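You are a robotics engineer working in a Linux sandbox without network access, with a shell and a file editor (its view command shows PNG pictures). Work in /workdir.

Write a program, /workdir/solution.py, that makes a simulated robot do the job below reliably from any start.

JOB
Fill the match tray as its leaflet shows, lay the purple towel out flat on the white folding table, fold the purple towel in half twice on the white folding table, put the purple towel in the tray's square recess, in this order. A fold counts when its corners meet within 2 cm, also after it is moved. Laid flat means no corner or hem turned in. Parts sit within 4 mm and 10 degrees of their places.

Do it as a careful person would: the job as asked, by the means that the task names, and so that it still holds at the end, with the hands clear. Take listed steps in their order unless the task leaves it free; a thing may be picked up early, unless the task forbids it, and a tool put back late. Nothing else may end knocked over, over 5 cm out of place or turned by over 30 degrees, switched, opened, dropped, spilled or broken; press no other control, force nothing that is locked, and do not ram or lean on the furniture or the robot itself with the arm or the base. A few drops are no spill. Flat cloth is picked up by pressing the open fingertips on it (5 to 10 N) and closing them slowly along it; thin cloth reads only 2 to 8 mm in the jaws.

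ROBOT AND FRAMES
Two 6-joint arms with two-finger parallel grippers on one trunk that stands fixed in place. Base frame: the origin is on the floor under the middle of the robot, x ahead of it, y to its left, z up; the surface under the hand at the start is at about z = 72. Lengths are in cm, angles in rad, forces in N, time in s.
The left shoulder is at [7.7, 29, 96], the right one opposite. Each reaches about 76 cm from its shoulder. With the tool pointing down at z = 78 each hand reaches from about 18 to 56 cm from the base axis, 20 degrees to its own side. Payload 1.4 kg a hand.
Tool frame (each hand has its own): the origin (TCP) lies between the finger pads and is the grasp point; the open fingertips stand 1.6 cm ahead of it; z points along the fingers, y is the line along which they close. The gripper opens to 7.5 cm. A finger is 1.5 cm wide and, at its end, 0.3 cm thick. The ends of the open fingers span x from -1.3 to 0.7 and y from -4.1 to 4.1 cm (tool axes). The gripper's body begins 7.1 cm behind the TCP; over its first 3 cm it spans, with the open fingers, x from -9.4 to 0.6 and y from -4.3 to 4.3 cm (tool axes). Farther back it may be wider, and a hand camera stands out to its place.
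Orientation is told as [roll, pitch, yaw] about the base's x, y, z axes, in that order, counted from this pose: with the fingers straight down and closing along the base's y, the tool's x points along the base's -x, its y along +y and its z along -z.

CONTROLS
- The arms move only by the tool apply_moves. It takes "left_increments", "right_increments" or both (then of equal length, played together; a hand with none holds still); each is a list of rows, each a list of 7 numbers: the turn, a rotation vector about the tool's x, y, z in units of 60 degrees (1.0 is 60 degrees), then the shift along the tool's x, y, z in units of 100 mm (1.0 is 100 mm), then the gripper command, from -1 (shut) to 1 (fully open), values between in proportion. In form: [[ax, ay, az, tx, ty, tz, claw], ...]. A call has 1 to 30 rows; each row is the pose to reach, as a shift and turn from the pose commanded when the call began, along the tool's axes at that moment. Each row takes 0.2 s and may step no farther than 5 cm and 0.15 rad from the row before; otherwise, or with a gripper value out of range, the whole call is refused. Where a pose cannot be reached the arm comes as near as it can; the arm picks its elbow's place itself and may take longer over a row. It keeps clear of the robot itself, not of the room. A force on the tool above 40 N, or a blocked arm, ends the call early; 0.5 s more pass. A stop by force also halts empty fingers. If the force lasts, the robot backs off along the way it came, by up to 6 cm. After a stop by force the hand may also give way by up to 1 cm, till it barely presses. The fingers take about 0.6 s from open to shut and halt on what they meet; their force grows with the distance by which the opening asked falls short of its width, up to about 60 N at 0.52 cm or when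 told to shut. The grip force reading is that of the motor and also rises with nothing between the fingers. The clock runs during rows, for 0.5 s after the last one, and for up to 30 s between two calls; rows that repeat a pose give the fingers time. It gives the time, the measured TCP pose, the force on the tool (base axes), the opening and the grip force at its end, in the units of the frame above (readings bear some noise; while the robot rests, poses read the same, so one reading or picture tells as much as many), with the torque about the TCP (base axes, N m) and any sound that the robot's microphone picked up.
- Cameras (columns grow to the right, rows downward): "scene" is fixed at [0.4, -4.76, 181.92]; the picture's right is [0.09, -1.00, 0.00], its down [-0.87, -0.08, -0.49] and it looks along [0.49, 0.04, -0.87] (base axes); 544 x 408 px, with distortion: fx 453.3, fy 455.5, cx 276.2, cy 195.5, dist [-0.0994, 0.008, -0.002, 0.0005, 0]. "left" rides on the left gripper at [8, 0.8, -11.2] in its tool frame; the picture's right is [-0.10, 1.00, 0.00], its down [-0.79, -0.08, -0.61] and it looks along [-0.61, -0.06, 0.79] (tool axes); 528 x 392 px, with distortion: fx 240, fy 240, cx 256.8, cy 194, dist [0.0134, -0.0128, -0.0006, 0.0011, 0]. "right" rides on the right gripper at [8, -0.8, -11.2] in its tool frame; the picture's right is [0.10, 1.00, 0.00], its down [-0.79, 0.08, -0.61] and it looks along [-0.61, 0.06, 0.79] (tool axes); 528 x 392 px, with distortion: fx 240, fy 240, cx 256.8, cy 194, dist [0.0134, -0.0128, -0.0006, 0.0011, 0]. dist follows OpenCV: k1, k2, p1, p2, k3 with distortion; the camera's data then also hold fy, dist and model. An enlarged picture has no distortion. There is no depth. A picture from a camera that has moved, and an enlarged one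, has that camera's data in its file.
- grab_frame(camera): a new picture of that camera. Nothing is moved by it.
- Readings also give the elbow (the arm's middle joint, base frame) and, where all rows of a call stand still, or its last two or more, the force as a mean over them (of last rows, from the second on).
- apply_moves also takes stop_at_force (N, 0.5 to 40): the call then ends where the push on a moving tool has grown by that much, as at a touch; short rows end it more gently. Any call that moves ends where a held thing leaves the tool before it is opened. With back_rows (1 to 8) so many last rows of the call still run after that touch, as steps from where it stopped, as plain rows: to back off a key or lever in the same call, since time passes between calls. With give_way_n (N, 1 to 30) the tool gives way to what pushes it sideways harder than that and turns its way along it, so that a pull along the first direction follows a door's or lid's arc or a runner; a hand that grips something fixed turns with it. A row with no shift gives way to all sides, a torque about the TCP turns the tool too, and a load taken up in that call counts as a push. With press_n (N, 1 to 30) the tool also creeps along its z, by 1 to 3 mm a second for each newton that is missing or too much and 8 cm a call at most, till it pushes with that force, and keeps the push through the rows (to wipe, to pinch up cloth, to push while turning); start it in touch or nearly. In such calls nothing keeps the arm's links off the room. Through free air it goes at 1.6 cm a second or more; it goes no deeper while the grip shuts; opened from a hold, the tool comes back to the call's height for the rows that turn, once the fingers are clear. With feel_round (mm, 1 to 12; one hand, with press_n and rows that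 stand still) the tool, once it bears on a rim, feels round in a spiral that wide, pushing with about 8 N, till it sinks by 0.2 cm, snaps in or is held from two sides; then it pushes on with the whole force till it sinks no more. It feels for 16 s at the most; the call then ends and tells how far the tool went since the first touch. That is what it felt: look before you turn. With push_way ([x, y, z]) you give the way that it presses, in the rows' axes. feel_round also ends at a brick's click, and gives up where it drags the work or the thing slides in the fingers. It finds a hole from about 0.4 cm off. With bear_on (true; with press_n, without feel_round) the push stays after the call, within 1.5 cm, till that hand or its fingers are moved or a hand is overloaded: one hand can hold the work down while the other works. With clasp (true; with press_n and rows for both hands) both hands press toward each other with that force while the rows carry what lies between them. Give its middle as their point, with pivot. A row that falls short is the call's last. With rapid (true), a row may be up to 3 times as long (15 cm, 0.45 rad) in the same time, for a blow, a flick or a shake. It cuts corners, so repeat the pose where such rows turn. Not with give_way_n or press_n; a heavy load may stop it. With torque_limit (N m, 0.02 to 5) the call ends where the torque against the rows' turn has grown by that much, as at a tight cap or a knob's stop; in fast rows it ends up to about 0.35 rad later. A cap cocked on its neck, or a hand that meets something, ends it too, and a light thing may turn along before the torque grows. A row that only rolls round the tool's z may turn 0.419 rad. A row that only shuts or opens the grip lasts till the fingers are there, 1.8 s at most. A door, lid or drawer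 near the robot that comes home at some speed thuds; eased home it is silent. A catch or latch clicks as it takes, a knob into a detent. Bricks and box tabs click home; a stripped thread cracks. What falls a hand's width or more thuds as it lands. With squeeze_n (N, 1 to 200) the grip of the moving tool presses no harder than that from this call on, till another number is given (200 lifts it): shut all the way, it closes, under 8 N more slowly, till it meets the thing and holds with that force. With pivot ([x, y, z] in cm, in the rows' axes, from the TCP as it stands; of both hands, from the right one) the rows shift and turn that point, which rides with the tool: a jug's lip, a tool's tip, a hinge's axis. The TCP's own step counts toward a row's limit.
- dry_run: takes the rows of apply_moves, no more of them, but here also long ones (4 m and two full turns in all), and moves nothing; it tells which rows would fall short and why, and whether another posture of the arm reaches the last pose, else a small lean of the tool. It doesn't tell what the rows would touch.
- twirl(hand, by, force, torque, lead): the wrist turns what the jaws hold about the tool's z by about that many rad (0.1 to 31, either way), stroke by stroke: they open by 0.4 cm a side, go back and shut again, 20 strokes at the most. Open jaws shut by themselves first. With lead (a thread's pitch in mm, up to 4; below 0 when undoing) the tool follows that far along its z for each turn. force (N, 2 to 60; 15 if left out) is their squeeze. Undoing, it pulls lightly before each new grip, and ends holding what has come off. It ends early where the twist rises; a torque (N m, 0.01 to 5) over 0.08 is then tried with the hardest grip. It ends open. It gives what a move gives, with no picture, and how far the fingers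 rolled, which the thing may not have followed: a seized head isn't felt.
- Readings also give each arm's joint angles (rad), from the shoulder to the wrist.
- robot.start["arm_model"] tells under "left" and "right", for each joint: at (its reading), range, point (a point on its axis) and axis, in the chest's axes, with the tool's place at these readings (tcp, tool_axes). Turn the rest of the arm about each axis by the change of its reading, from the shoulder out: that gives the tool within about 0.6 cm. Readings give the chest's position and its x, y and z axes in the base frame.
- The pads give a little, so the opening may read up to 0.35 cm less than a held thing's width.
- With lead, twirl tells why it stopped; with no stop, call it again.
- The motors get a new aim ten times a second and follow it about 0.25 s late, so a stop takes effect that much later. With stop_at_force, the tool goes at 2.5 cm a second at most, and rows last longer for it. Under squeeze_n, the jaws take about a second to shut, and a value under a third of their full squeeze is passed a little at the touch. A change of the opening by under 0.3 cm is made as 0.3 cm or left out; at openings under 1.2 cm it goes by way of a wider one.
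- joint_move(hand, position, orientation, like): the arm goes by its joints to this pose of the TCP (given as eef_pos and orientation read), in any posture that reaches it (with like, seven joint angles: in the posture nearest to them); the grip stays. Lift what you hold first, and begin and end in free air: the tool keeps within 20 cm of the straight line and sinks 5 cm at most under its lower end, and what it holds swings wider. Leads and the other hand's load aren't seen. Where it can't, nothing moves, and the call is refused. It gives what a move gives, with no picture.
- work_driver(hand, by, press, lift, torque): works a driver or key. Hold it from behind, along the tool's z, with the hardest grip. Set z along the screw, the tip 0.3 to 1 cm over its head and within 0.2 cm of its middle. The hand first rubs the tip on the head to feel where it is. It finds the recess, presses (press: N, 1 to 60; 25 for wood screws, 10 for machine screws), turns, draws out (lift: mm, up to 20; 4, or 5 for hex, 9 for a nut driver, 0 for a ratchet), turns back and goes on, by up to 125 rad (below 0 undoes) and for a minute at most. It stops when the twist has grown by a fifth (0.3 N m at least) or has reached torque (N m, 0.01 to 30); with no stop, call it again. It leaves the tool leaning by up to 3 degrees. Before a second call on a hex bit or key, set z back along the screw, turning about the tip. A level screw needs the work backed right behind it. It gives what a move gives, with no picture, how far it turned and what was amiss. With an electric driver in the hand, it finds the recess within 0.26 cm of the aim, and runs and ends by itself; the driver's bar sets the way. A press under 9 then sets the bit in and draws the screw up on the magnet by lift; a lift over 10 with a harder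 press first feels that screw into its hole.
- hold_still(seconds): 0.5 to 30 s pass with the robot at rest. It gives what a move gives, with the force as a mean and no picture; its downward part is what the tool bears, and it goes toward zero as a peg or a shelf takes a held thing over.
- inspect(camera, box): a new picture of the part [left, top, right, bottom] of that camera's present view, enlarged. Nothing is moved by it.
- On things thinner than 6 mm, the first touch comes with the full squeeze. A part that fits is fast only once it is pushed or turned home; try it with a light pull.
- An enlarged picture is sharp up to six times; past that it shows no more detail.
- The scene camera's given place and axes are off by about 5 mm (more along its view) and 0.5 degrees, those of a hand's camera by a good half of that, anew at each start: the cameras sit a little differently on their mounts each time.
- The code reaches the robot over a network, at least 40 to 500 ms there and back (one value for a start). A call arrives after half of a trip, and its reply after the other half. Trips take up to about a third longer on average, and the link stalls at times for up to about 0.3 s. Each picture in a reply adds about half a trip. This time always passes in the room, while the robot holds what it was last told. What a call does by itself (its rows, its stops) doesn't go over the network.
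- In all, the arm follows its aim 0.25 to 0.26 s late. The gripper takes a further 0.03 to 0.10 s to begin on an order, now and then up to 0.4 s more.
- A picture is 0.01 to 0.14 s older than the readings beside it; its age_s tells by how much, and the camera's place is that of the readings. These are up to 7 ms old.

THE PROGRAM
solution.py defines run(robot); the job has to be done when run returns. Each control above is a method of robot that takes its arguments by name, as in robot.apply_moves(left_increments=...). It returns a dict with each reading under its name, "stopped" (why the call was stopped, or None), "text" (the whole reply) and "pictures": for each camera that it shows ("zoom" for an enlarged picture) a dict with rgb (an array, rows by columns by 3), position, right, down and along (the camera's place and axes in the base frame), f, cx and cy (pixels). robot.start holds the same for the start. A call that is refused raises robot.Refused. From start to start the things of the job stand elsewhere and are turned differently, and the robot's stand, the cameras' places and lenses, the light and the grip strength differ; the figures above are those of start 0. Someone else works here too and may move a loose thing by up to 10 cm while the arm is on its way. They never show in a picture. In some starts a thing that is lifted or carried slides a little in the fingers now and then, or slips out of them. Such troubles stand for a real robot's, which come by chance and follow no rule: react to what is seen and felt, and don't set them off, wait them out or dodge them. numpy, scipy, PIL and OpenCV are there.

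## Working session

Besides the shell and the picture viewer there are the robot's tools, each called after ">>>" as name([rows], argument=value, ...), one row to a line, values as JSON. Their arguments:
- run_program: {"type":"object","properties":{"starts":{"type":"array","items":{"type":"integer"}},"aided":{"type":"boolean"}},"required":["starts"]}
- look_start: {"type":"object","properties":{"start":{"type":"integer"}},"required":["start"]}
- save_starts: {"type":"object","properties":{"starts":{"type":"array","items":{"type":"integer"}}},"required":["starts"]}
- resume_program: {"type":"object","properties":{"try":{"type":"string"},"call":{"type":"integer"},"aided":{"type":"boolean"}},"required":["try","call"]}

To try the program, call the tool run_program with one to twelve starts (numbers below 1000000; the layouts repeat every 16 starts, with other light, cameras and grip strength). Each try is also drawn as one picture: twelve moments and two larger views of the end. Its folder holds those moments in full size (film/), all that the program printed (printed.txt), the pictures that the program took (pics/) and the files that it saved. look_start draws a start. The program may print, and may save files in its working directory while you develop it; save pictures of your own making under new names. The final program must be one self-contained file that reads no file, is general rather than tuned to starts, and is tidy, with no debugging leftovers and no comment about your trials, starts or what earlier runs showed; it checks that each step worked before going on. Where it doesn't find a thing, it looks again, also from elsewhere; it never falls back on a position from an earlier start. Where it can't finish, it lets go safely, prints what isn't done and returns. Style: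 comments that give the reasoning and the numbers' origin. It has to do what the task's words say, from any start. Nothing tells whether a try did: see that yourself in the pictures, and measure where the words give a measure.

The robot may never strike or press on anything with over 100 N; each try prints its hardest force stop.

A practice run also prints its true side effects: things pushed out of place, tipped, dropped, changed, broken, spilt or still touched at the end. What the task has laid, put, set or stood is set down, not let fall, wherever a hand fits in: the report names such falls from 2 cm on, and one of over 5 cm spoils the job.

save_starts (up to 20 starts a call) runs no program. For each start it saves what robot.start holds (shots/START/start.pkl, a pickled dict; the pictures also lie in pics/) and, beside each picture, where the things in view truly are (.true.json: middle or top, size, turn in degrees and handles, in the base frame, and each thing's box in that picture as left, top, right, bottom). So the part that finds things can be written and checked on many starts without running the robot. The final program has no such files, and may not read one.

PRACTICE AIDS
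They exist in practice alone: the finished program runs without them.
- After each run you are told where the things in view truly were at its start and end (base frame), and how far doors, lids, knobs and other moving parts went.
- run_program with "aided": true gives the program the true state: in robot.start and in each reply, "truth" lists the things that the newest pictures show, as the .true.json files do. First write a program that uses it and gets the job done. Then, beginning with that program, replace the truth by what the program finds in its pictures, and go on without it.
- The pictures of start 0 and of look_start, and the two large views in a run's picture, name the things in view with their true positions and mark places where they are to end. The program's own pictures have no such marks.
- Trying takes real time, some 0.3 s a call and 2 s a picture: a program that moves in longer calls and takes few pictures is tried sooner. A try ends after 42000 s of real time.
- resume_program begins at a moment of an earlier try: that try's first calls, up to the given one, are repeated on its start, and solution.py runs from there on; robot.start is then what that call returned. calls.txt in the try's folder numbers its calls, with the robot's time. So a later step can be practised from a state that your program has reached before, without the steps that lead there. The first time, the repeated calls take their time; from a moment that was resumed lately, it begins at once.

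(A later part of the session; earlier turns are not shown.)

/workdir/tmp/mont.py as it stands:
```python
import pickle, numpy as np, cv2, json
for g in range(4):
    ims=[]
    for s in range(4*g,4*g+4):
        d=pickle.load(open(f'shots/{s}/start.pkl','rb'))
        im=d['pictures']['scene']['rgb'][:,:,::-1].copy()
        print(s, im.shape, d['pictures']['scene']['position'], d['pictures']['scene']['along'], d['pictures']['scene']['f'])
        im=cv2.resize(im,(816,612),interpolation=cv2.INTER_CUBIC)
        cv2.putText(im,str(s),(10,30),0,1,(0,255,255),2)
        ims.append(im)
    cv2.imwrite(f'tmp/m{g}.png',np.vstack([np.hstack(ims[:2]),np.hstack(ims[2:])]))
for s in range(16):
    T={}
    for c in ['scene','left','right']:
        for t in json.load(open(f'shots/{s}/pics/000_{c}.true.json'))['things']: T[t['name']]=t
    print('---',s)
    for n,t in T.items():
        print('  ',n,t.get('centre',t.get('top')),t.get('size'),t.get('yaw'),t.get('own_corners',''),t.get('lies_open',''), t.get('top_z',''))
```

View /workdir/tmp/m0.png

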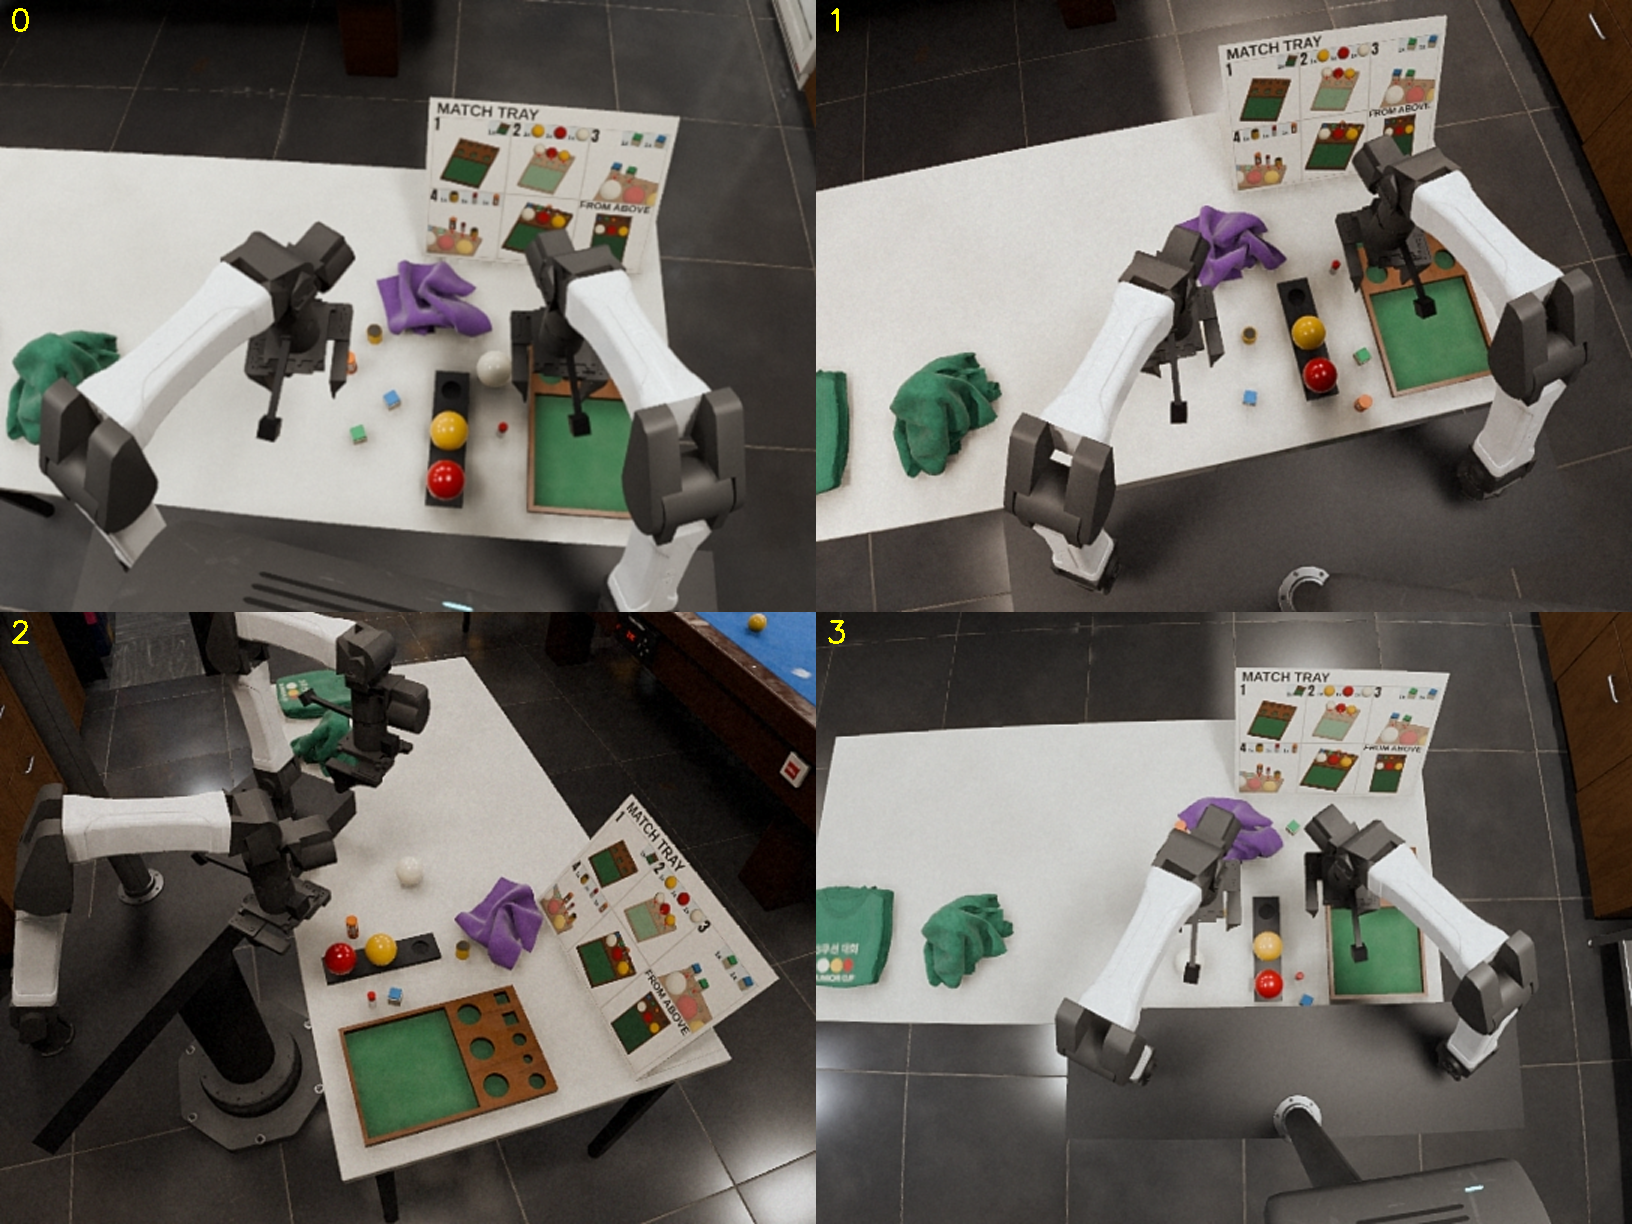

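View /workdir/tmp/m1.png

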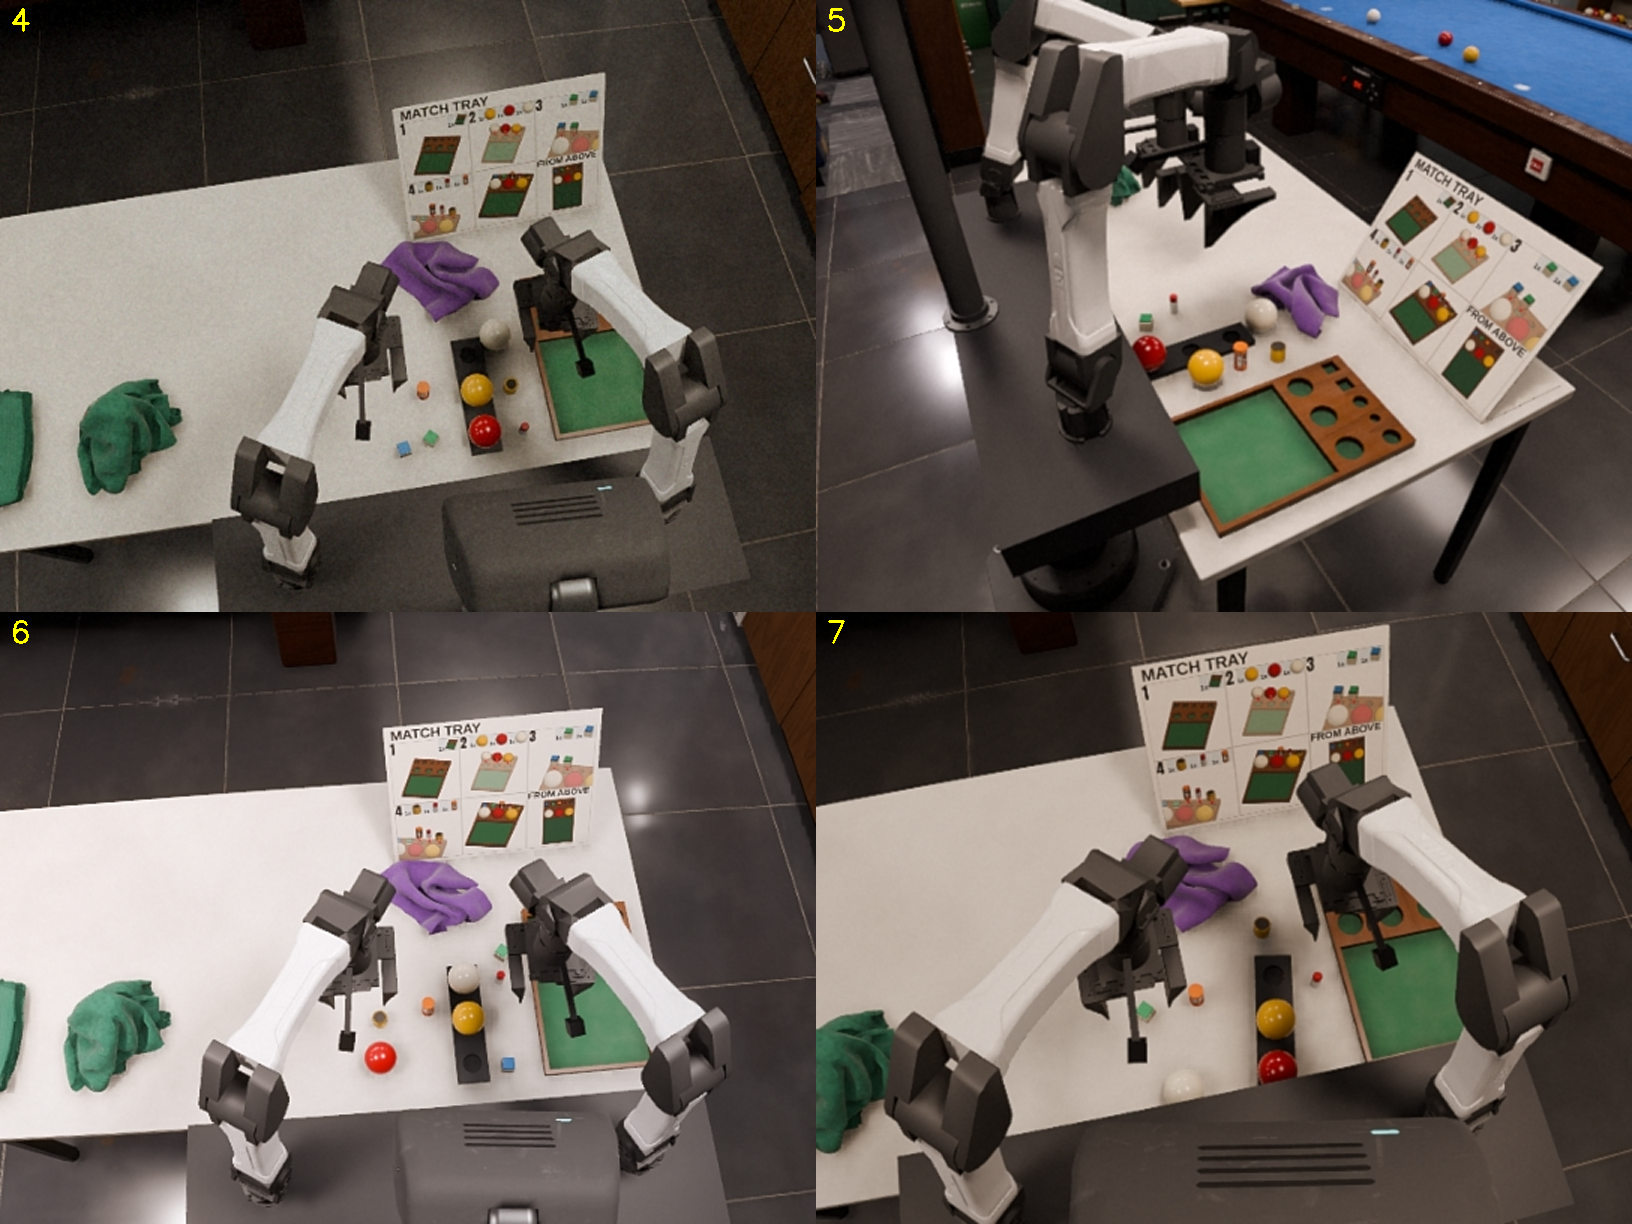

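View /workdir/tmp/m2.png

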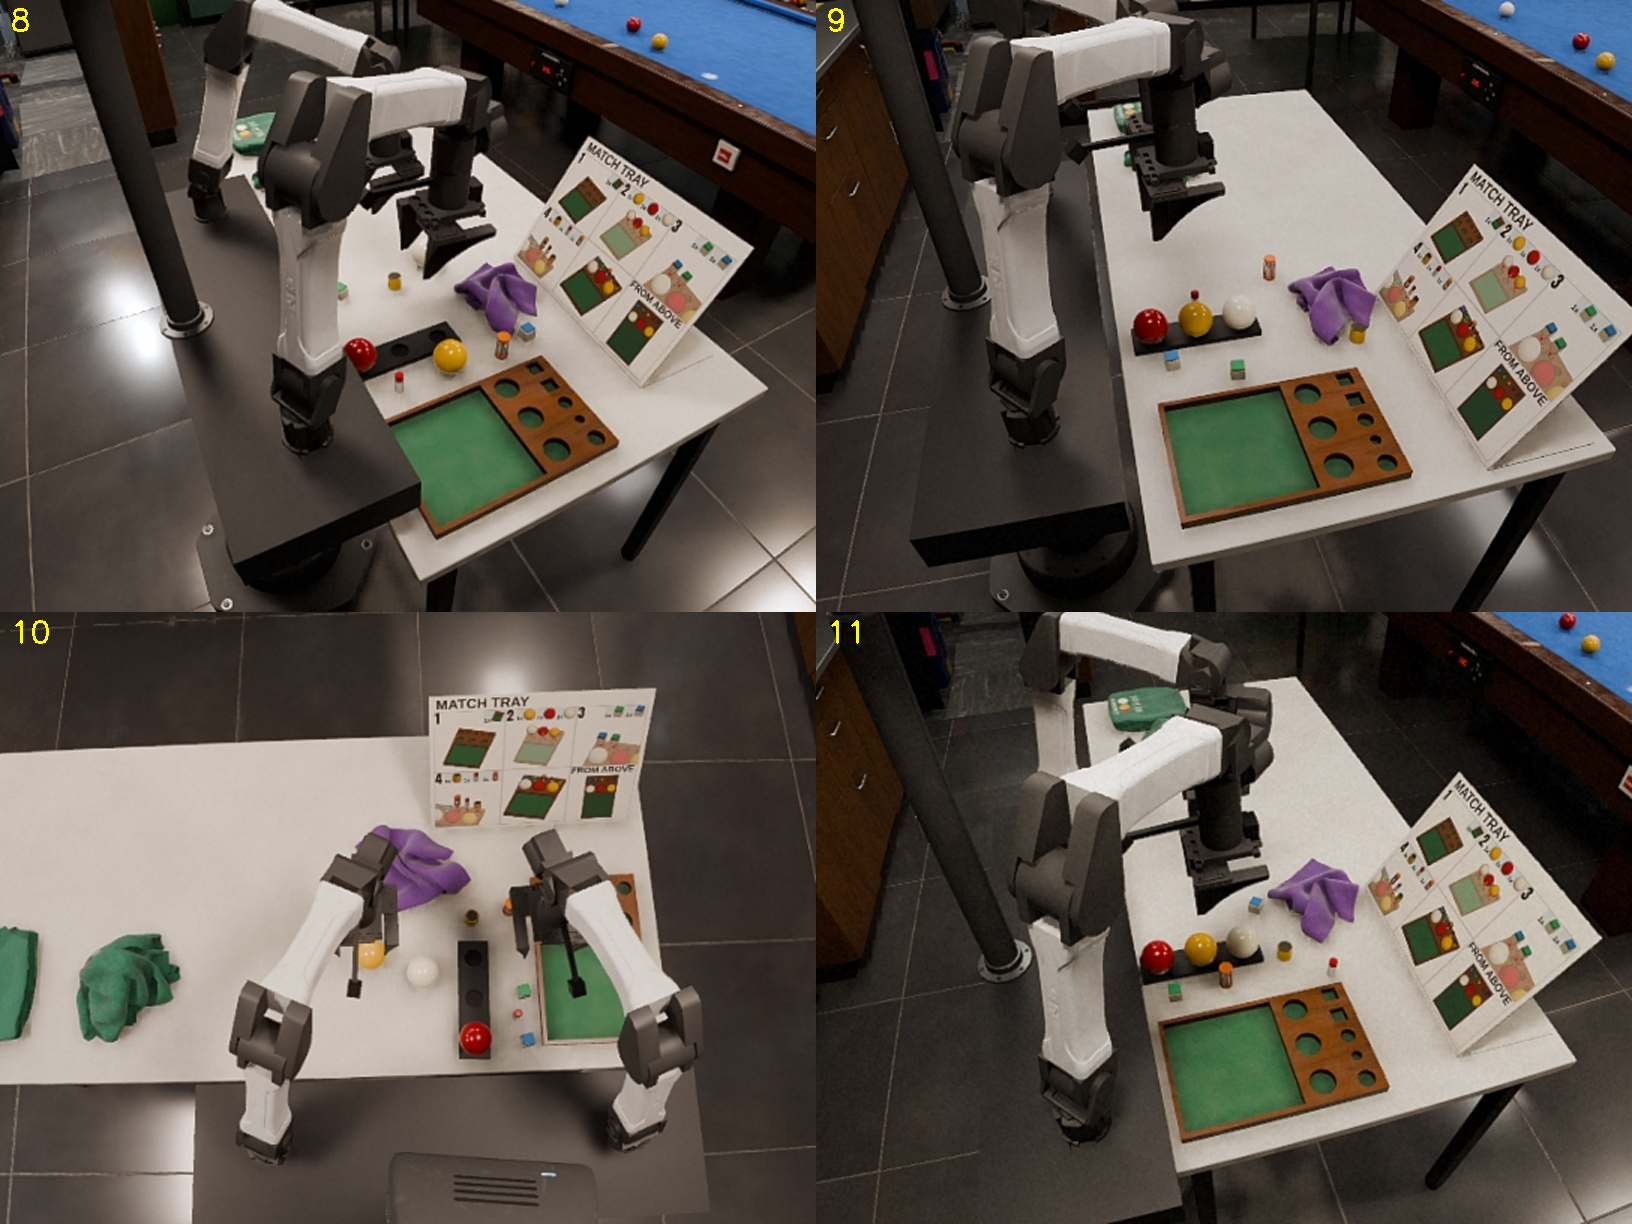

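View /workdir/tmp/m3.png

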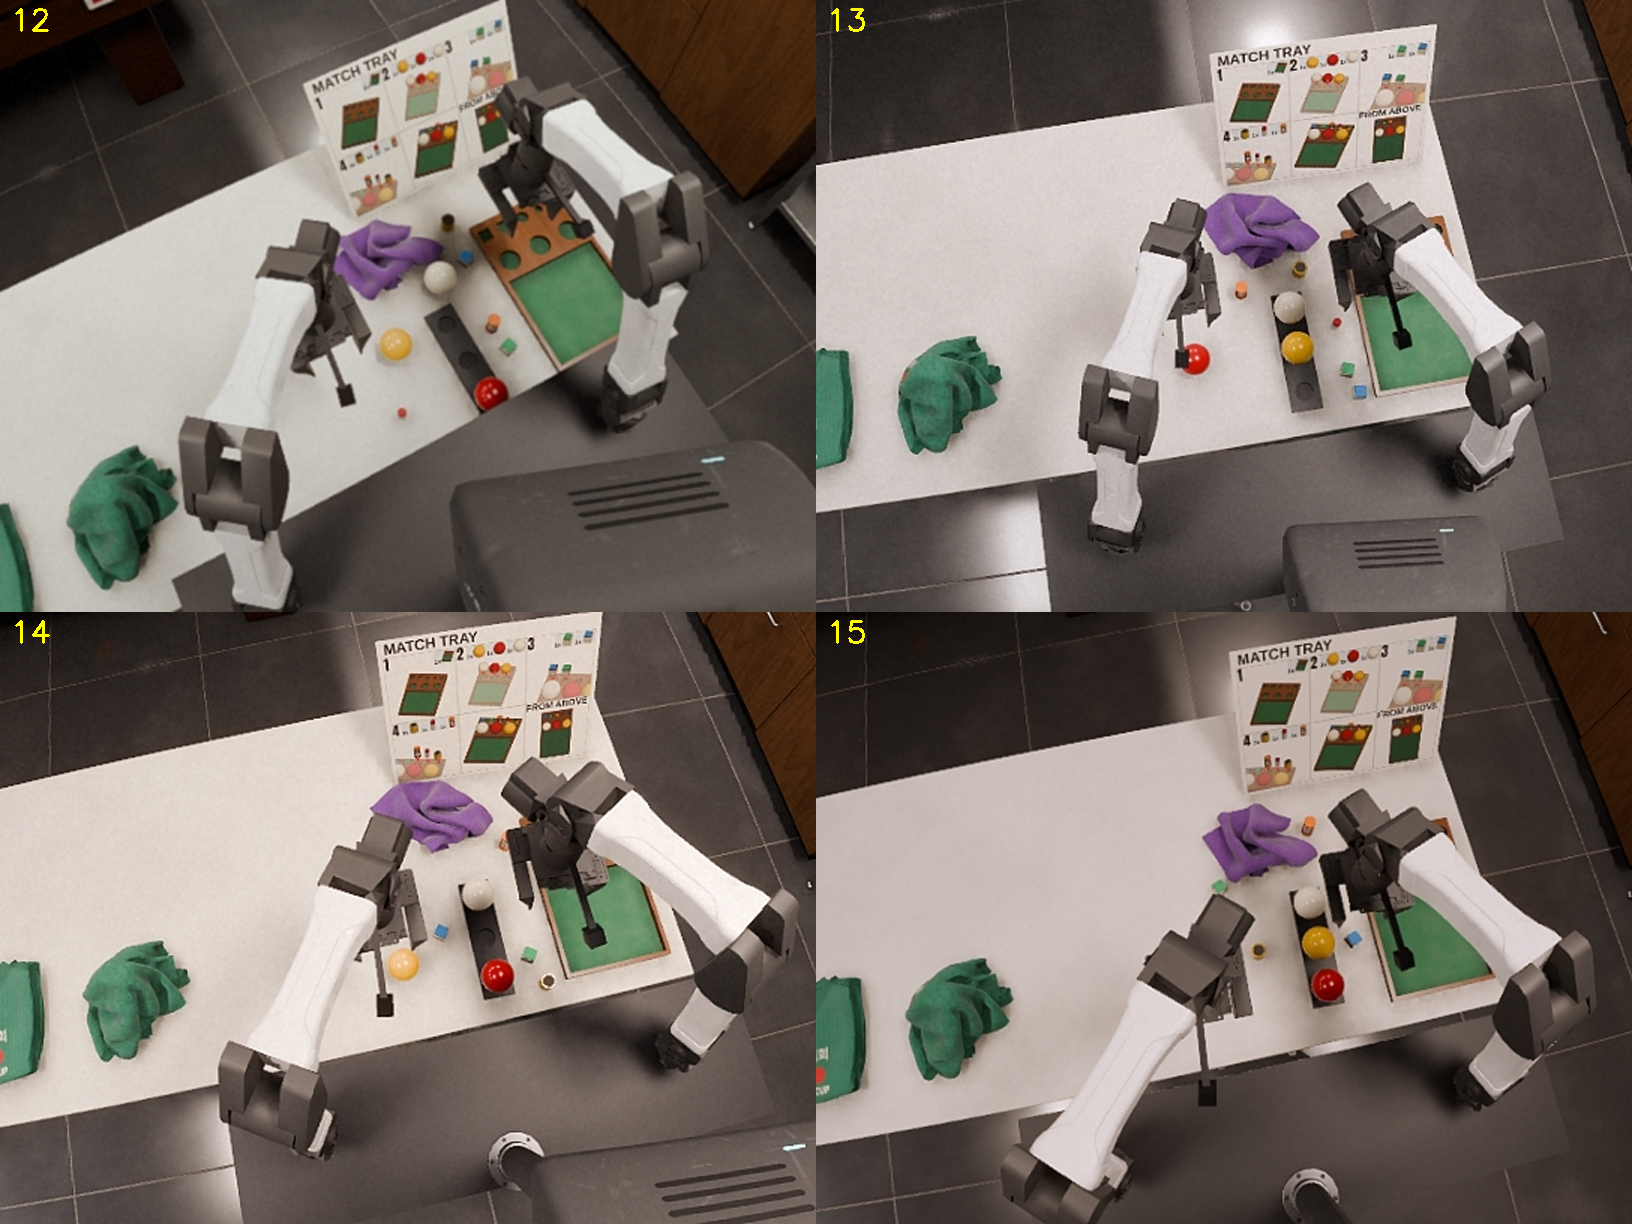

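```bash
cd /workdir; cat > solution.py <<'E'
import numpy as np, os, sys, time, pickle
def run(robot):
    print(os.getcwd(), sys.version, [a for a in dir(robot) if not a.startswith('_')])
    print(os.path.exists('/workdir/tmp/mont.py'), os.cpu_count())
    s=robot.start
    print(s.keys())
    T={t['name']:t for t in s['truth']} if isinstance(s.get('truth'),list) else s.get('truth')
    print(T)
    t0=time.time()
    for box in ([395,75,485,165],[450,105,544,195],[360,120,450,210],[420,155,510,245],[385,175,475,265],[225,235,315,325],[290,235,400,330],[205,160,300,250]):
        r=robot.inspect(camera='scene',box=box)
        print(time.time()-t0, r['text'], {k:(v if k!='rgb' else v.shape) for k,v in r['pictures']['zoom'].items()})
    r=robot.apply_moves(left_increments=[[0,0,0,0,0.1*i,0,1] for i in range(1,11)])
    print(time.time()-t0, r['text'], r.keys(), r['pictures'].keys())
    r=robot.dry_run(left_increments=[[0,0,0,-5,0,2,1]])
    print(time.time()-t0, r['text'], r.keys())
    r=robot.hold_still(seconds=0.5)
    print(time.time()-t0, r['text'], r.keys())
    r=robot.grab_frame(camera='left')
    print(time.time()-t0, r['text'], r.keys())
E
```

```text
(no output)
```

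>>> run_program(starts=[9], aided=true)

```text
start 9: the program ran to its end; ended at 8 s after 12 calls; force stops 0; side effects: none; picture: runs/003_start9/film.png
truly, at the start (base frame, cm): red match ball middle [24.0, -3.4, 75.8], turned -90.0 degrees; yellow match ball middle [32.0, -3.4, 75.8], turned -90.0 degrees; white match ball middle [40.0, -3.3, 75.8], turned -90.0 degrees; blue match chalk middle [26.5, -10.1, 73.3], turned -87.0 degrees; green match chalk middle [36.9, -14.8, 73.3], turned 81.0 degrees; sand shot timer middle [49.4, 9.6, 74.5], turned 91.0 degrees; capped tip pick middle [33.2, 3.6, 74.1], turned -157.0 degrees; round tip shaper middle [59.8, -11.4, 73.5], turned -91.0 degrees; purple towel middle [57.7, -1.8, 74.1], its own corners [[52.9, -2.4, 72.4], [56.5, -10.9, 72.5], [62.8, -9.4, 72.3], [62.6, 9.3, 72.8]], 36% lying open; white folding table top [54.0, 30.0, 72.0], turned -90.0 degrees; tray's square recess top [33.0, -29.9, 72.4], turned -90.0 degrees; black ball rest middle [32.0, -3.4, 72.6], turned -90.0 degrees; wooden match tray middle [39.5, -29.9, 72.9], turned -90.0 degrees
truly, at the end (base frame, cm): red match ball middle [24.0, -3.4, 75.8], turned -90.0 degrees; yellow match ball middle [32.0, -3.4, 75.8], turned -90.0 degrees; white match ball middle [40.0, -3.3, 75.8], turned -90.0 degrees; blue match chalk middle [26.5, -10.1, 73.3], turned -87.0 degrees; green match chalk middle [36.9, -14.8, 73.3], turned 81.0 degrees; sand shot timer middle [49.4, 9.6, 74.5], turned 91.0 degrees; capped tip pick middle [33.2, 3.6, 74.1], turned -157.0 degrees; round tip shaper middle [59.8, -11.4, 73.5], turned -91.0 degrees; purple towel middle [57.7, -1.8, 74.1], its own corners [[52.9, -2.4, 72.4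], [56.5, -10.9, 72.5], [62.8, -9.4, 72.3], [62.6, 9.3, 72.8]], 36% lying open; white folding table top [54.0, 30.0, 72.0], turned -90.0 degrees; tray's square recess top [33.0, -29.9, 72.4], turned -90.0 degrees; black ball rest middle [32.0, -3.4, 72.6], turned -90.0 degrees; wooden match tray middle [39.5, -29.9, 72.9], turned -90.0 degrees
 101.58]
right_orientation: [0.016, -0.002, 0.004]
right_ft_force: [-0.2, -0.9, 0.1]
right_wrist_torque: [0.01, 0.0, -0.06]
right_finger_gap: 7.49
right_gripper_force: 0.1
right_joint angles: [0.709, 0.173, 0.0, 1.494, 1.463, 1.56, 0.705]
right_elbow: [10.98, -25.69, 122.0]
left joints allow a turn about the tool's z of: [2.618, -1.571]
chest position: [0.02, -0.02, 96.01]
chest axes: [[1.0, 0.0, 0.0], [0.0, 1.0, 0.0], [0.0, 0.0, 1.0]] dict_keys(['stopped', 'text', 'time', 'left_eef_pos', 'left_orientation', 'left_ft_force', 'left_wrist_torque', 'left_finger_gap', 'left_gripper_force', 'left_joint angles', 'left_elbow', 'right_eef_pos', 'right_orientation', 'right_ft_force', 'right_wrist_torque', 'right_finger_gap', 'right_gripper_force', 'right_joint angles', 'right_elbow', "left joints allow a turn about the tool's z of", 'chest position', 'chest axes', 'truth', 'pictures']) dict_keys([])
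18.403650045394897 left hand would fall short: row 1 (row 1: joint 4 at its end (1 is at the shoulder); short by 27.8 cm and 0.0 rad; no clear posture reaches the last pose from here) dict_keys(['stopped', 'text', 'left hand would fall short', 'truth', 'pictures'])
20.718844890594482 time: 7.2
left_eef_pos: [25.95, 18.01, 99.67]
left_orientation: [-0.005, 0.009, -0.002]
left_ft_force: [-0.1, -0.8, 0.3]
left_mean force: [0.87, -0.42, 0.43]
left_wrist_torque: [0.03, 0.01, 0.03]
left_finger_gap: 7.49
left_gripper_force: 0.1
left_joint angles: [0.452, 0.005, 0.0, 1.756, 1.388, 1.562, 0.45]
left_elbow: [7.9, 29.09, 122.39]
right_eef_pos: [25.61, -9.18, 101.58]
right_orientation: [0.016, -0.002, 0.004]
right_ft_force: [-0.1, -0.1, 0.3]
right_mean force: [-0.11, 0.34, -0.18]
right_wrist_torque: [0.02, -0.02, 0.01]
right_finger_gap: 7.49
right_gripper_force: 0.1
right_joint angles: [0.709, 0.173, 0.0, 1.494, 1.463, 1.56, 0.705]
right_elbow: [10.98, -25.69, 122.0]
chest position: [0.02, -0.02, 96.01]
chest axes: [[1.0, 0.0, 0.0], [0.0, 1.0, 0.0], [0.0, 0.0, 1.0]] dict_keys(['stopped', 'text', 'time', 'left_eef_pos', 'left_orientation', 'left_ft_force', 'left_mean force', 'left_wrist_torque', 'left_finger_gap', 'left_gripper_force', 'left_joint angles', 'left_elbow', 'right_eef_pos', 'right_orientation', 'right_ft_force', 'right_mean force', 'right_wrist_torque', 'right_finger_gap', 'right_gripper_force', 'right_joint angles', 'right_elbow', 'chest position', 'chest axes', 'truth', 'pictures'])
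22.057315349578857 taken dict_keys(['stopped', 'text', 'taken', 'truth', 'pictures'])
```

```bash
cd /workdir; ls -R runs/003_start9; cut -c1-700 runs/003_start9/printed.txt | head -30; cat runs/003_start9/calls.txt
```

```text
runs/003_start9:
calls.txt
film
film.png
pics
printed.txt
solution.py

runs/003_start9/film:
00_0s.png
01_0s.png
02_0s.png
03_6s.png
04_6s.png
05_6s.png
06_6s.png
07_6s.png
08_6s.png
09_8s.png
10_8s.png
11_8s.png

runs/003_start9/pics:
000_left.json
000_left.png
000_right.json
000_right.png
000_scene.json
000_scene.png
001_zoom.json
001_zoom.png
002_zoom.json
002_zoom.png
003_zoom.json
003_zoom.png
004_zoom.json
004_zoom.png
005_zoom.json
005_zoom.png
006_zoom.json
006_zoom.png
007_zoom.json
007_zoom.png
008_zoom.json
008_zoom.png
013_left.json
013_left.png
/workdir/runs/003_start9 3.13.15 (main, Aug  5 2026, 12:25:43) [GCC 15.3.0] ['Refused', 'start']
True 2
dict_keys(['stopped', 'text', 'time', 'left_eef_pos', 'left_orientation', 'left_ft_force', 'left_wrist_torque', 'left_finger_gap', 'left_gripper_force', 'left_joint angles', 'left_elbow', 'right_eef_pos', 'right_orientation', 'right_ft_force', 'right_wrist_torque', 'right_finger_gap', 'right_gripper_force', 'right_joint angles', 'right_elbow', 'chest position', 'chest axes', 'truth', 'pictures', 'arm_model'])
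{'red match ball': {'name': 'red match ball', 'centre': [24.0, -3.4, 75.8], 'size': [6.2, 6.2, 6.2], 'yaw': -90.0, 'tilt': 0, 'foot_top_z': [72.7, 78.8]}, 'yellow match ball': {'name': 'yellow match ball', 'centre': [32.0, -3.4, 75.8], 'size': [6.2, 6.2, 6.2], 'yaw': -90.0, 'tilt': 0, 'foot_top_z': [72.7, 78.8]}, 'white match ball': {'name': 'white match ball', 'centre': [40.0, -3.3, 75.8], 'size': [6.2, 6.2, 6.2], 'yaw': -90.0, 'tilt': 0, 'foot_top_z': [72.7, 78.8]}, 'blue match chalk': {'name': 'blue match chalk', 'centre': [26.5, -10.1, 73.3], 'size': [2.4, 2.4, 2.7], 'yaw': -87.0, 'tilt': 0, 'foot_top_z': [72.0, 74.7]}, 'green match chalk': {'name': 'green match chalk', 'centre': [36.9, 
1.5620856285095215 4.39 times; it has an f, cx and cy of its own {'position': array([ 19.57, -83.64, 148.65]), 'right': array([ 0.9711, -0.2388,  0.    ]), 'down': array([-0.1507, -0.613 , -0.7756]), 'along': array([ 0.1852,  0.7531, -0.6313]), 'f': 1789.8, 'cx': -465.6, 'cy': 543.7, 'age_s': 0.074, 'rgb': (410, 544, 3)}
2.9231748580932617 4.35 times; it has an f, cx and cy of its own {'position': array([ 19.57, -83.64, 148.65]), 'right': array([ 0.9711, -0.2388,  0.    ]), 'down': array([-0.1507, -0.613 , -0.7756]), 'along': array([ 0.1852,  0.7531, -0.6313]), 'f': 1774.2, 'cx': -725.7, 'cy': 409.9, 'age_s': 0.119, 'rgb': (410, 544, 3)}
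4.25089693069458 4.48 times; it has an f, cx and cy of its own {'position': array([ 19.57, -83.64, 148.65]), 'right': array([ 0.9711, -0.2388,  0.    ]), 'down': array([-0.1507, -0.613 , -0.7756]), 'along': array([ 0.1852,  0.7531, -0.6313]), 'f': 1827.3, 'cx': -314.5, 'cy': 342.9, 'age_s': 0.077, 'rgb': (410, 544, 3)}
5.780282974243164 4.41 times; it has an f, cx and cy of its own {'position': array([ 19.57, -83.64, 148.65]), 'right': array([ 0.9711, -0.2388,  0.    ]), 'down': array([-0.1507, -0.613 , -0.7756]), 'along': array([ 0.1852,  0.7531, -0.6313]), 'f': 1798.6, 'cx': -583.9, 'cy': 182.5, 'age_s': 0.093, 'rgb': (410, 544, 3)}
7.201092958450317 4.45 times; it has an f, cx and cy of its own {'position': array([ 19.57, -83.64, 148.65]), 'right': array([ 0.9711, -0.2388,  0.    ]), 'down': array([-0.1507, -0.613 , -0.7756]), 'along': array([ 0.1852,  0.7531, -0.6313]), 'f': 1812.8, 'cx': -426.0, 'cy': 92.0, 'age_s': 0.061, 'rgb': (410, 544, 3)}
8.516550779342651 4.49 times; it has an f, cx and cy of its own {'position': array([ 19.57, -83.64, 148.65]), 'right': array([ 0.9711, -0.2388,  0.    ]), 'down': array([-0.1507, -0.613 , -0.7756]), 'along': array([ 0.1852,  0.7531, -0.6313]), 'f': 1829.1, 'cx': 300.1, 'cy': -176.9, 'age_s': 0.087, 'rgb': (410, 544, 3)}
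9.95835828781128 4.20 times; it has an f, cx and cy of its own {'position': array([ 19.57, -83.64, 148.65]), 'right': array([ 0.9711, -0.2388,  0.    ]), 'down': array([-0.1507, -0.613 , -0.7756]), 'along': array([ 0.1852,  0.7531, -0.6313]), 'f': 1711.2, 'cx': -22.7, 'cy': -165.5, 'age_s': 0.065, 'rgb': (410, 544, 3)}
11.38963532447815 4.55 times; it has an f, cx and cy of its own {'position': array([ 19.57, -83.64, 148.65]), 'right': array([ 0.9711, -0.2388,  0.    ]), 'down': array([-0.1507, -0.613 , -0.7756]), 'along': array([ 0.1852,  0.7531, -0.6313]), 'f': 1855.0, 'cx': 380.5, 'cy': 160.9, 'age_s': 0.064, 'rgb': (410, 544, 3)}
16.883365392684937 time: 5.7
left_eef_pos: [25.96, 18.01, 99.68]
left_orientation: [-0.005, 0.009, -0.003]
left_ft_force: [1.2, -1.3, 0.6]
left_wrist_torque: [0.02, 0.03, -0.01]
left_finger_gap: 7.49
left_gripper_force: 0.0
left_joint angles: [0.454, 0.005, 0.0, 1.756, 1.388, 1.562, 0.45]
left_elbow: [7.9, 29.09, 122.39]
right_eef_pos: [25.61, -9.18, 101.58]
right_orientation: [0.016, -0.002, 0.004]
right_ft_force: [-0.2, -0.9, 0.1]
right_wrist_torque: [0.01, 0.0, -0.06]
right_finger_gap: 7.49
right_gripper_force: 0.1
right_joint angles: [0.709, 0.173, 0.0, 1.494, 1.463, 1.56, 0.705]
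right_elbow: [10.98, -25.69, 122.0]
left joints allow a turn about the tool's z of: [2.618, -1.571]
1 0.2 s inspect
2 0.6 s inspect
3 0.9 s inspect
4 1.3 s inspect
5 1.6 s inspect
6 2.0 s inspect
7 2.4 s inspect
8 2.8 s inspect
9 5.7 s apply_moves
10 5.9 s dry_run
11 7.2 s hold_still
12 7.4 s grab_frame
```

View /workdir/runs/003_start9/film.png

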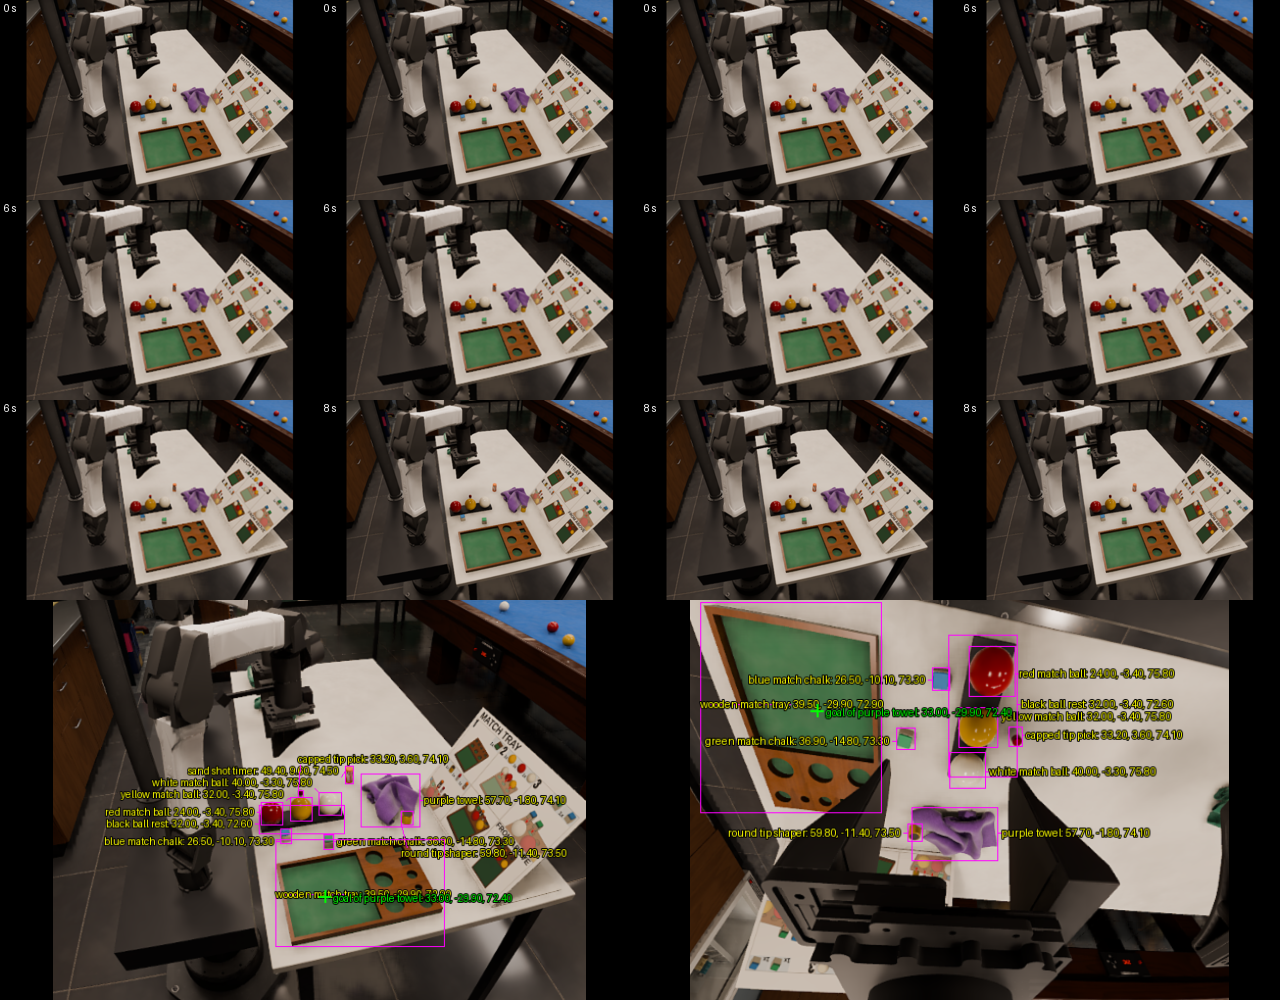

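```bash
cd /workdir; python3 -c "
import cv2,numpy as np
ims=[cv2.imread(f'runs/003_start9/pics/00{i}_zoom.png')[:408] for i in range(1,9)]
ims.append(np.zeros_like(ims[0]))
cv2.imwrite('tmp/a.png',np.vstack([np.hstack(ims[i:i+3]) for i in (0,3,6)]))"
```

```text
(no output)
```

View /workdir/tmp/a.png

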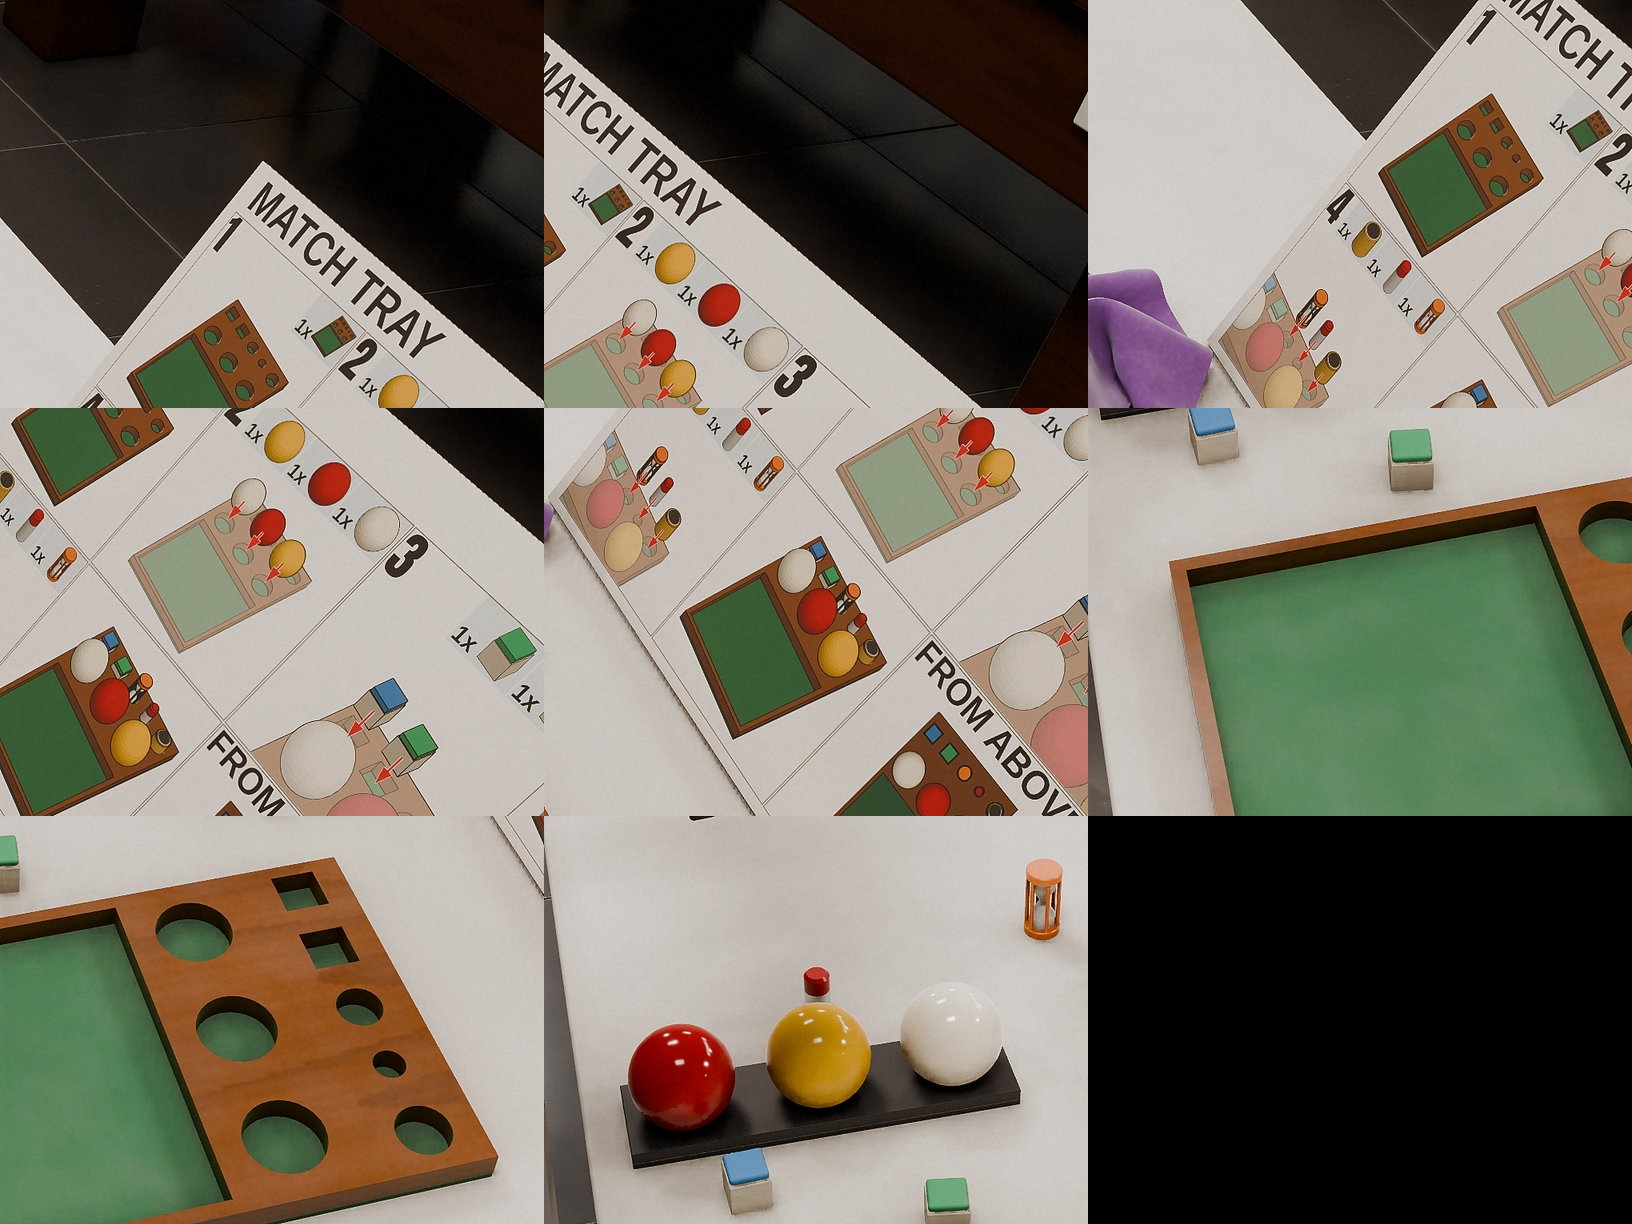

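```bash
cd /workdir; cat > tmp/k1.py <<'E'
import pickle, numpy as np, cv2, json
from scipy.spatial.transform import Rotation as Ro
np.set_printoptions(precision=3,suppress=True,linewidth=160)
def fk(m,q):
    T=np.eye(4)
    for i in range(7):
        a=np.array(m['axis'][i]); 
        if np.linalg.norm(a)<.5: continue
        R=Ro.from_rotvec(a/np.linalg.norm(a)*(q[i]-m['at'][i])).as_matrix(); p=np.array(m['point'][i])
        A=np.eye(4);A[:3,:3]=R;A[:3,3]=p-R@p
        T=T@A
    E=np.eye(4);E[:3,:3]=np.array(m['tool_axes']).T;E[:3,3]=m['tcp']
    return T@E
for s in (0,1,2):
  d=pickle.load(open(f'shots/{s}/start.pkl','rb'))
  for h in ('left','right'):
    m=d['arm_model'][h]
    P=np.array(m['point']);A=np.array(m['axis']);q=np.array(m['at'])
    u=P[3]-P[1];f=P[4]-P[3]
    rad=np.cross(A[1],[0,0,1])
    z=np.array(m['tool_axes'][2]);tcp=np.array(m['tcp'])
    # intersection of joint 6 axis and tool axis
    M=np.c_[A[5],z];t=np.linalg.lstsq(M,tcp-P[5],rcond=None)[0];W=P[5]+t[0]*A[5]
    print(s,h,'L1',np.linalg.norm(u).round(2),'L2',np.linalg.norm(f).round(2),'ang u',np.arctan2(u@rad,u[2])-q[1],'ang f',np.arctan2(f@rad,f[2])-q[1]-q[3],
      'tcp-W',t[1].round(2),'W-P',np.linalg.norm(W-P[4]).round(2),np.arctan2((W-P[4])@rad,(W-P[4])[2])-q[1]-q[3]-q[4],'off',(P[1]-P[0])@rad,(W-P[4])@A[1])
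    print(fk(m,[0,0,0,1.5708,0,1.5708,0])[:3].round(2).tolist())
# camera error
for s in range(16):
  d=pickle.load(open(f'shots/{s}/start.pkl','rb'))
  for c in ('left','right'):
    p=d['pictures'][c]
    th=json.load(open(f'shots/{s}/pics/000_{c}.true.json'))['things']
    X=[];U=[]
    for t in th:
        if 'centre' in t and 'size' in t and max(t['size'])<7:
            b=t['box']
            if b[0]>1 and b[1]>1 and b[2]<526 and b[3]<390:
                X.append(t['centre']);U.append([(b[0]+b[2])/2,(b[1]+b[3])/2])
    if len(X)<5: continue
    X=np.array(X);U=np.array(U)
    R=np.array([p['right'],p['down'],p['along']]);K=np.array([[p['f'],0,p['cx']],[0,p['fy'],p['cy']],[0,0,1]])
    r0=cv2.Rodrigues(R)[0];t0=(-R@p['position']).reshape(3,1)
    e0=cv2.projectPoints(X,r0,t0,K,p['dist'])[0][:,0]-U
    print(s,c,len(X),'mean px err',e0.mean(0),'sd',e0.std(0), p['f'])
E
python3 tmp/k1.py
```

```text
0 left L1 26.4 L2 25.23 ang u -9.748186643065981e-06 ang f -0.2403608913194375 tcp-W 16.63 W-P 8.34 -5.804240768138658 off 1.9969480000000002 0.0009890000000007469
[[-0.0, -0.0, 1.0, 56.53], [-0.0, 1.0, 0.0, 30.0], [-1.0, -0.0, -0.0, 28.01]]
0 right L1 26.39 L2 25.23 ang u -6.5924497969716e-05 ang f -0.24030744618787336 tcp-W 16.62 W-P 8.51 -5.76701773500908 off 2.0020360000000004 -0.0021101354848148983
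[[-0.0, -0.0, 1.0, 56.53], [0.0, 1.0, 0.0, -30.0], [-1.0, 0.0, -0.0, 28.0]]
1 left L1 26.4 L2 25.22 ang u 0.00011488435515838447 ang f -0.2404775645088051 tcp-W 16.63 W-P 8.29 -5.815620579001826 off 2.0002470000000003 0.010784572129650899
[[-0.0, 0.0, 1.0, 56.53], [-0.0, 1.0, -0.0, 30.0], [-1.0, -0.0, -0.0, 28.0]]
1 right L1 26.4 L2 25.22 ang u -4.882044800835761e-05 ang f -0.24031762795412792 tcp-W 16.62 W-P 8.56 -5.7584243635840435 off 2.0035140000000005 -0.002976000000000091
[[0.0, -0.0, 1.0, 56.53], [-0.0, 1.0, 0.0, -30.0], [-1.0, -0.0, 0.0, 28.0]]
2 left L1 26.4 L2 25.23 ang u 3.8098231843752828e-06 ang f -0.23990129593938647 tcp-W 16.62 W-P 8.61 -5.7468774480877 off 2.002057 0.0067170264646334455
[[-0.0, -0.0, 1.0, 56.53], [0.0, 1.0, 0.0, 30.0], [-1.0, 0.0, -0.0, 27.99]]
2 right L1 26.4 L2 25.23 ang u -0.00018554029657802396 ang f -0.24013319406033196 tcp-W 16.63 W-P 7.91 -5.92070518184835 off 2.0037670000000003 -0.0073409999999997574
[[0.0, -0.0, 1.0, 56.52], [0.0, 1.0, 0.0, -30.0], [-1.0, 0.0, 0.0, 28.0]]
0 left 8 mean px err [4.706 7.005] sd [1.252 2.293] 240.0
0 right 7 mean px err [-12.11  -10.784] sd [2.775 4.509] 240.0
1 left 7 mean px err [-8.981 -3.088] sd [1.764 0.577] 240.0Traceback (most recent call last):
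  File "/workdir/tmp/k1.py", line 36, in <module>
    b=t['box']
      ~^^^^^^^
KeyError: 'box'
```

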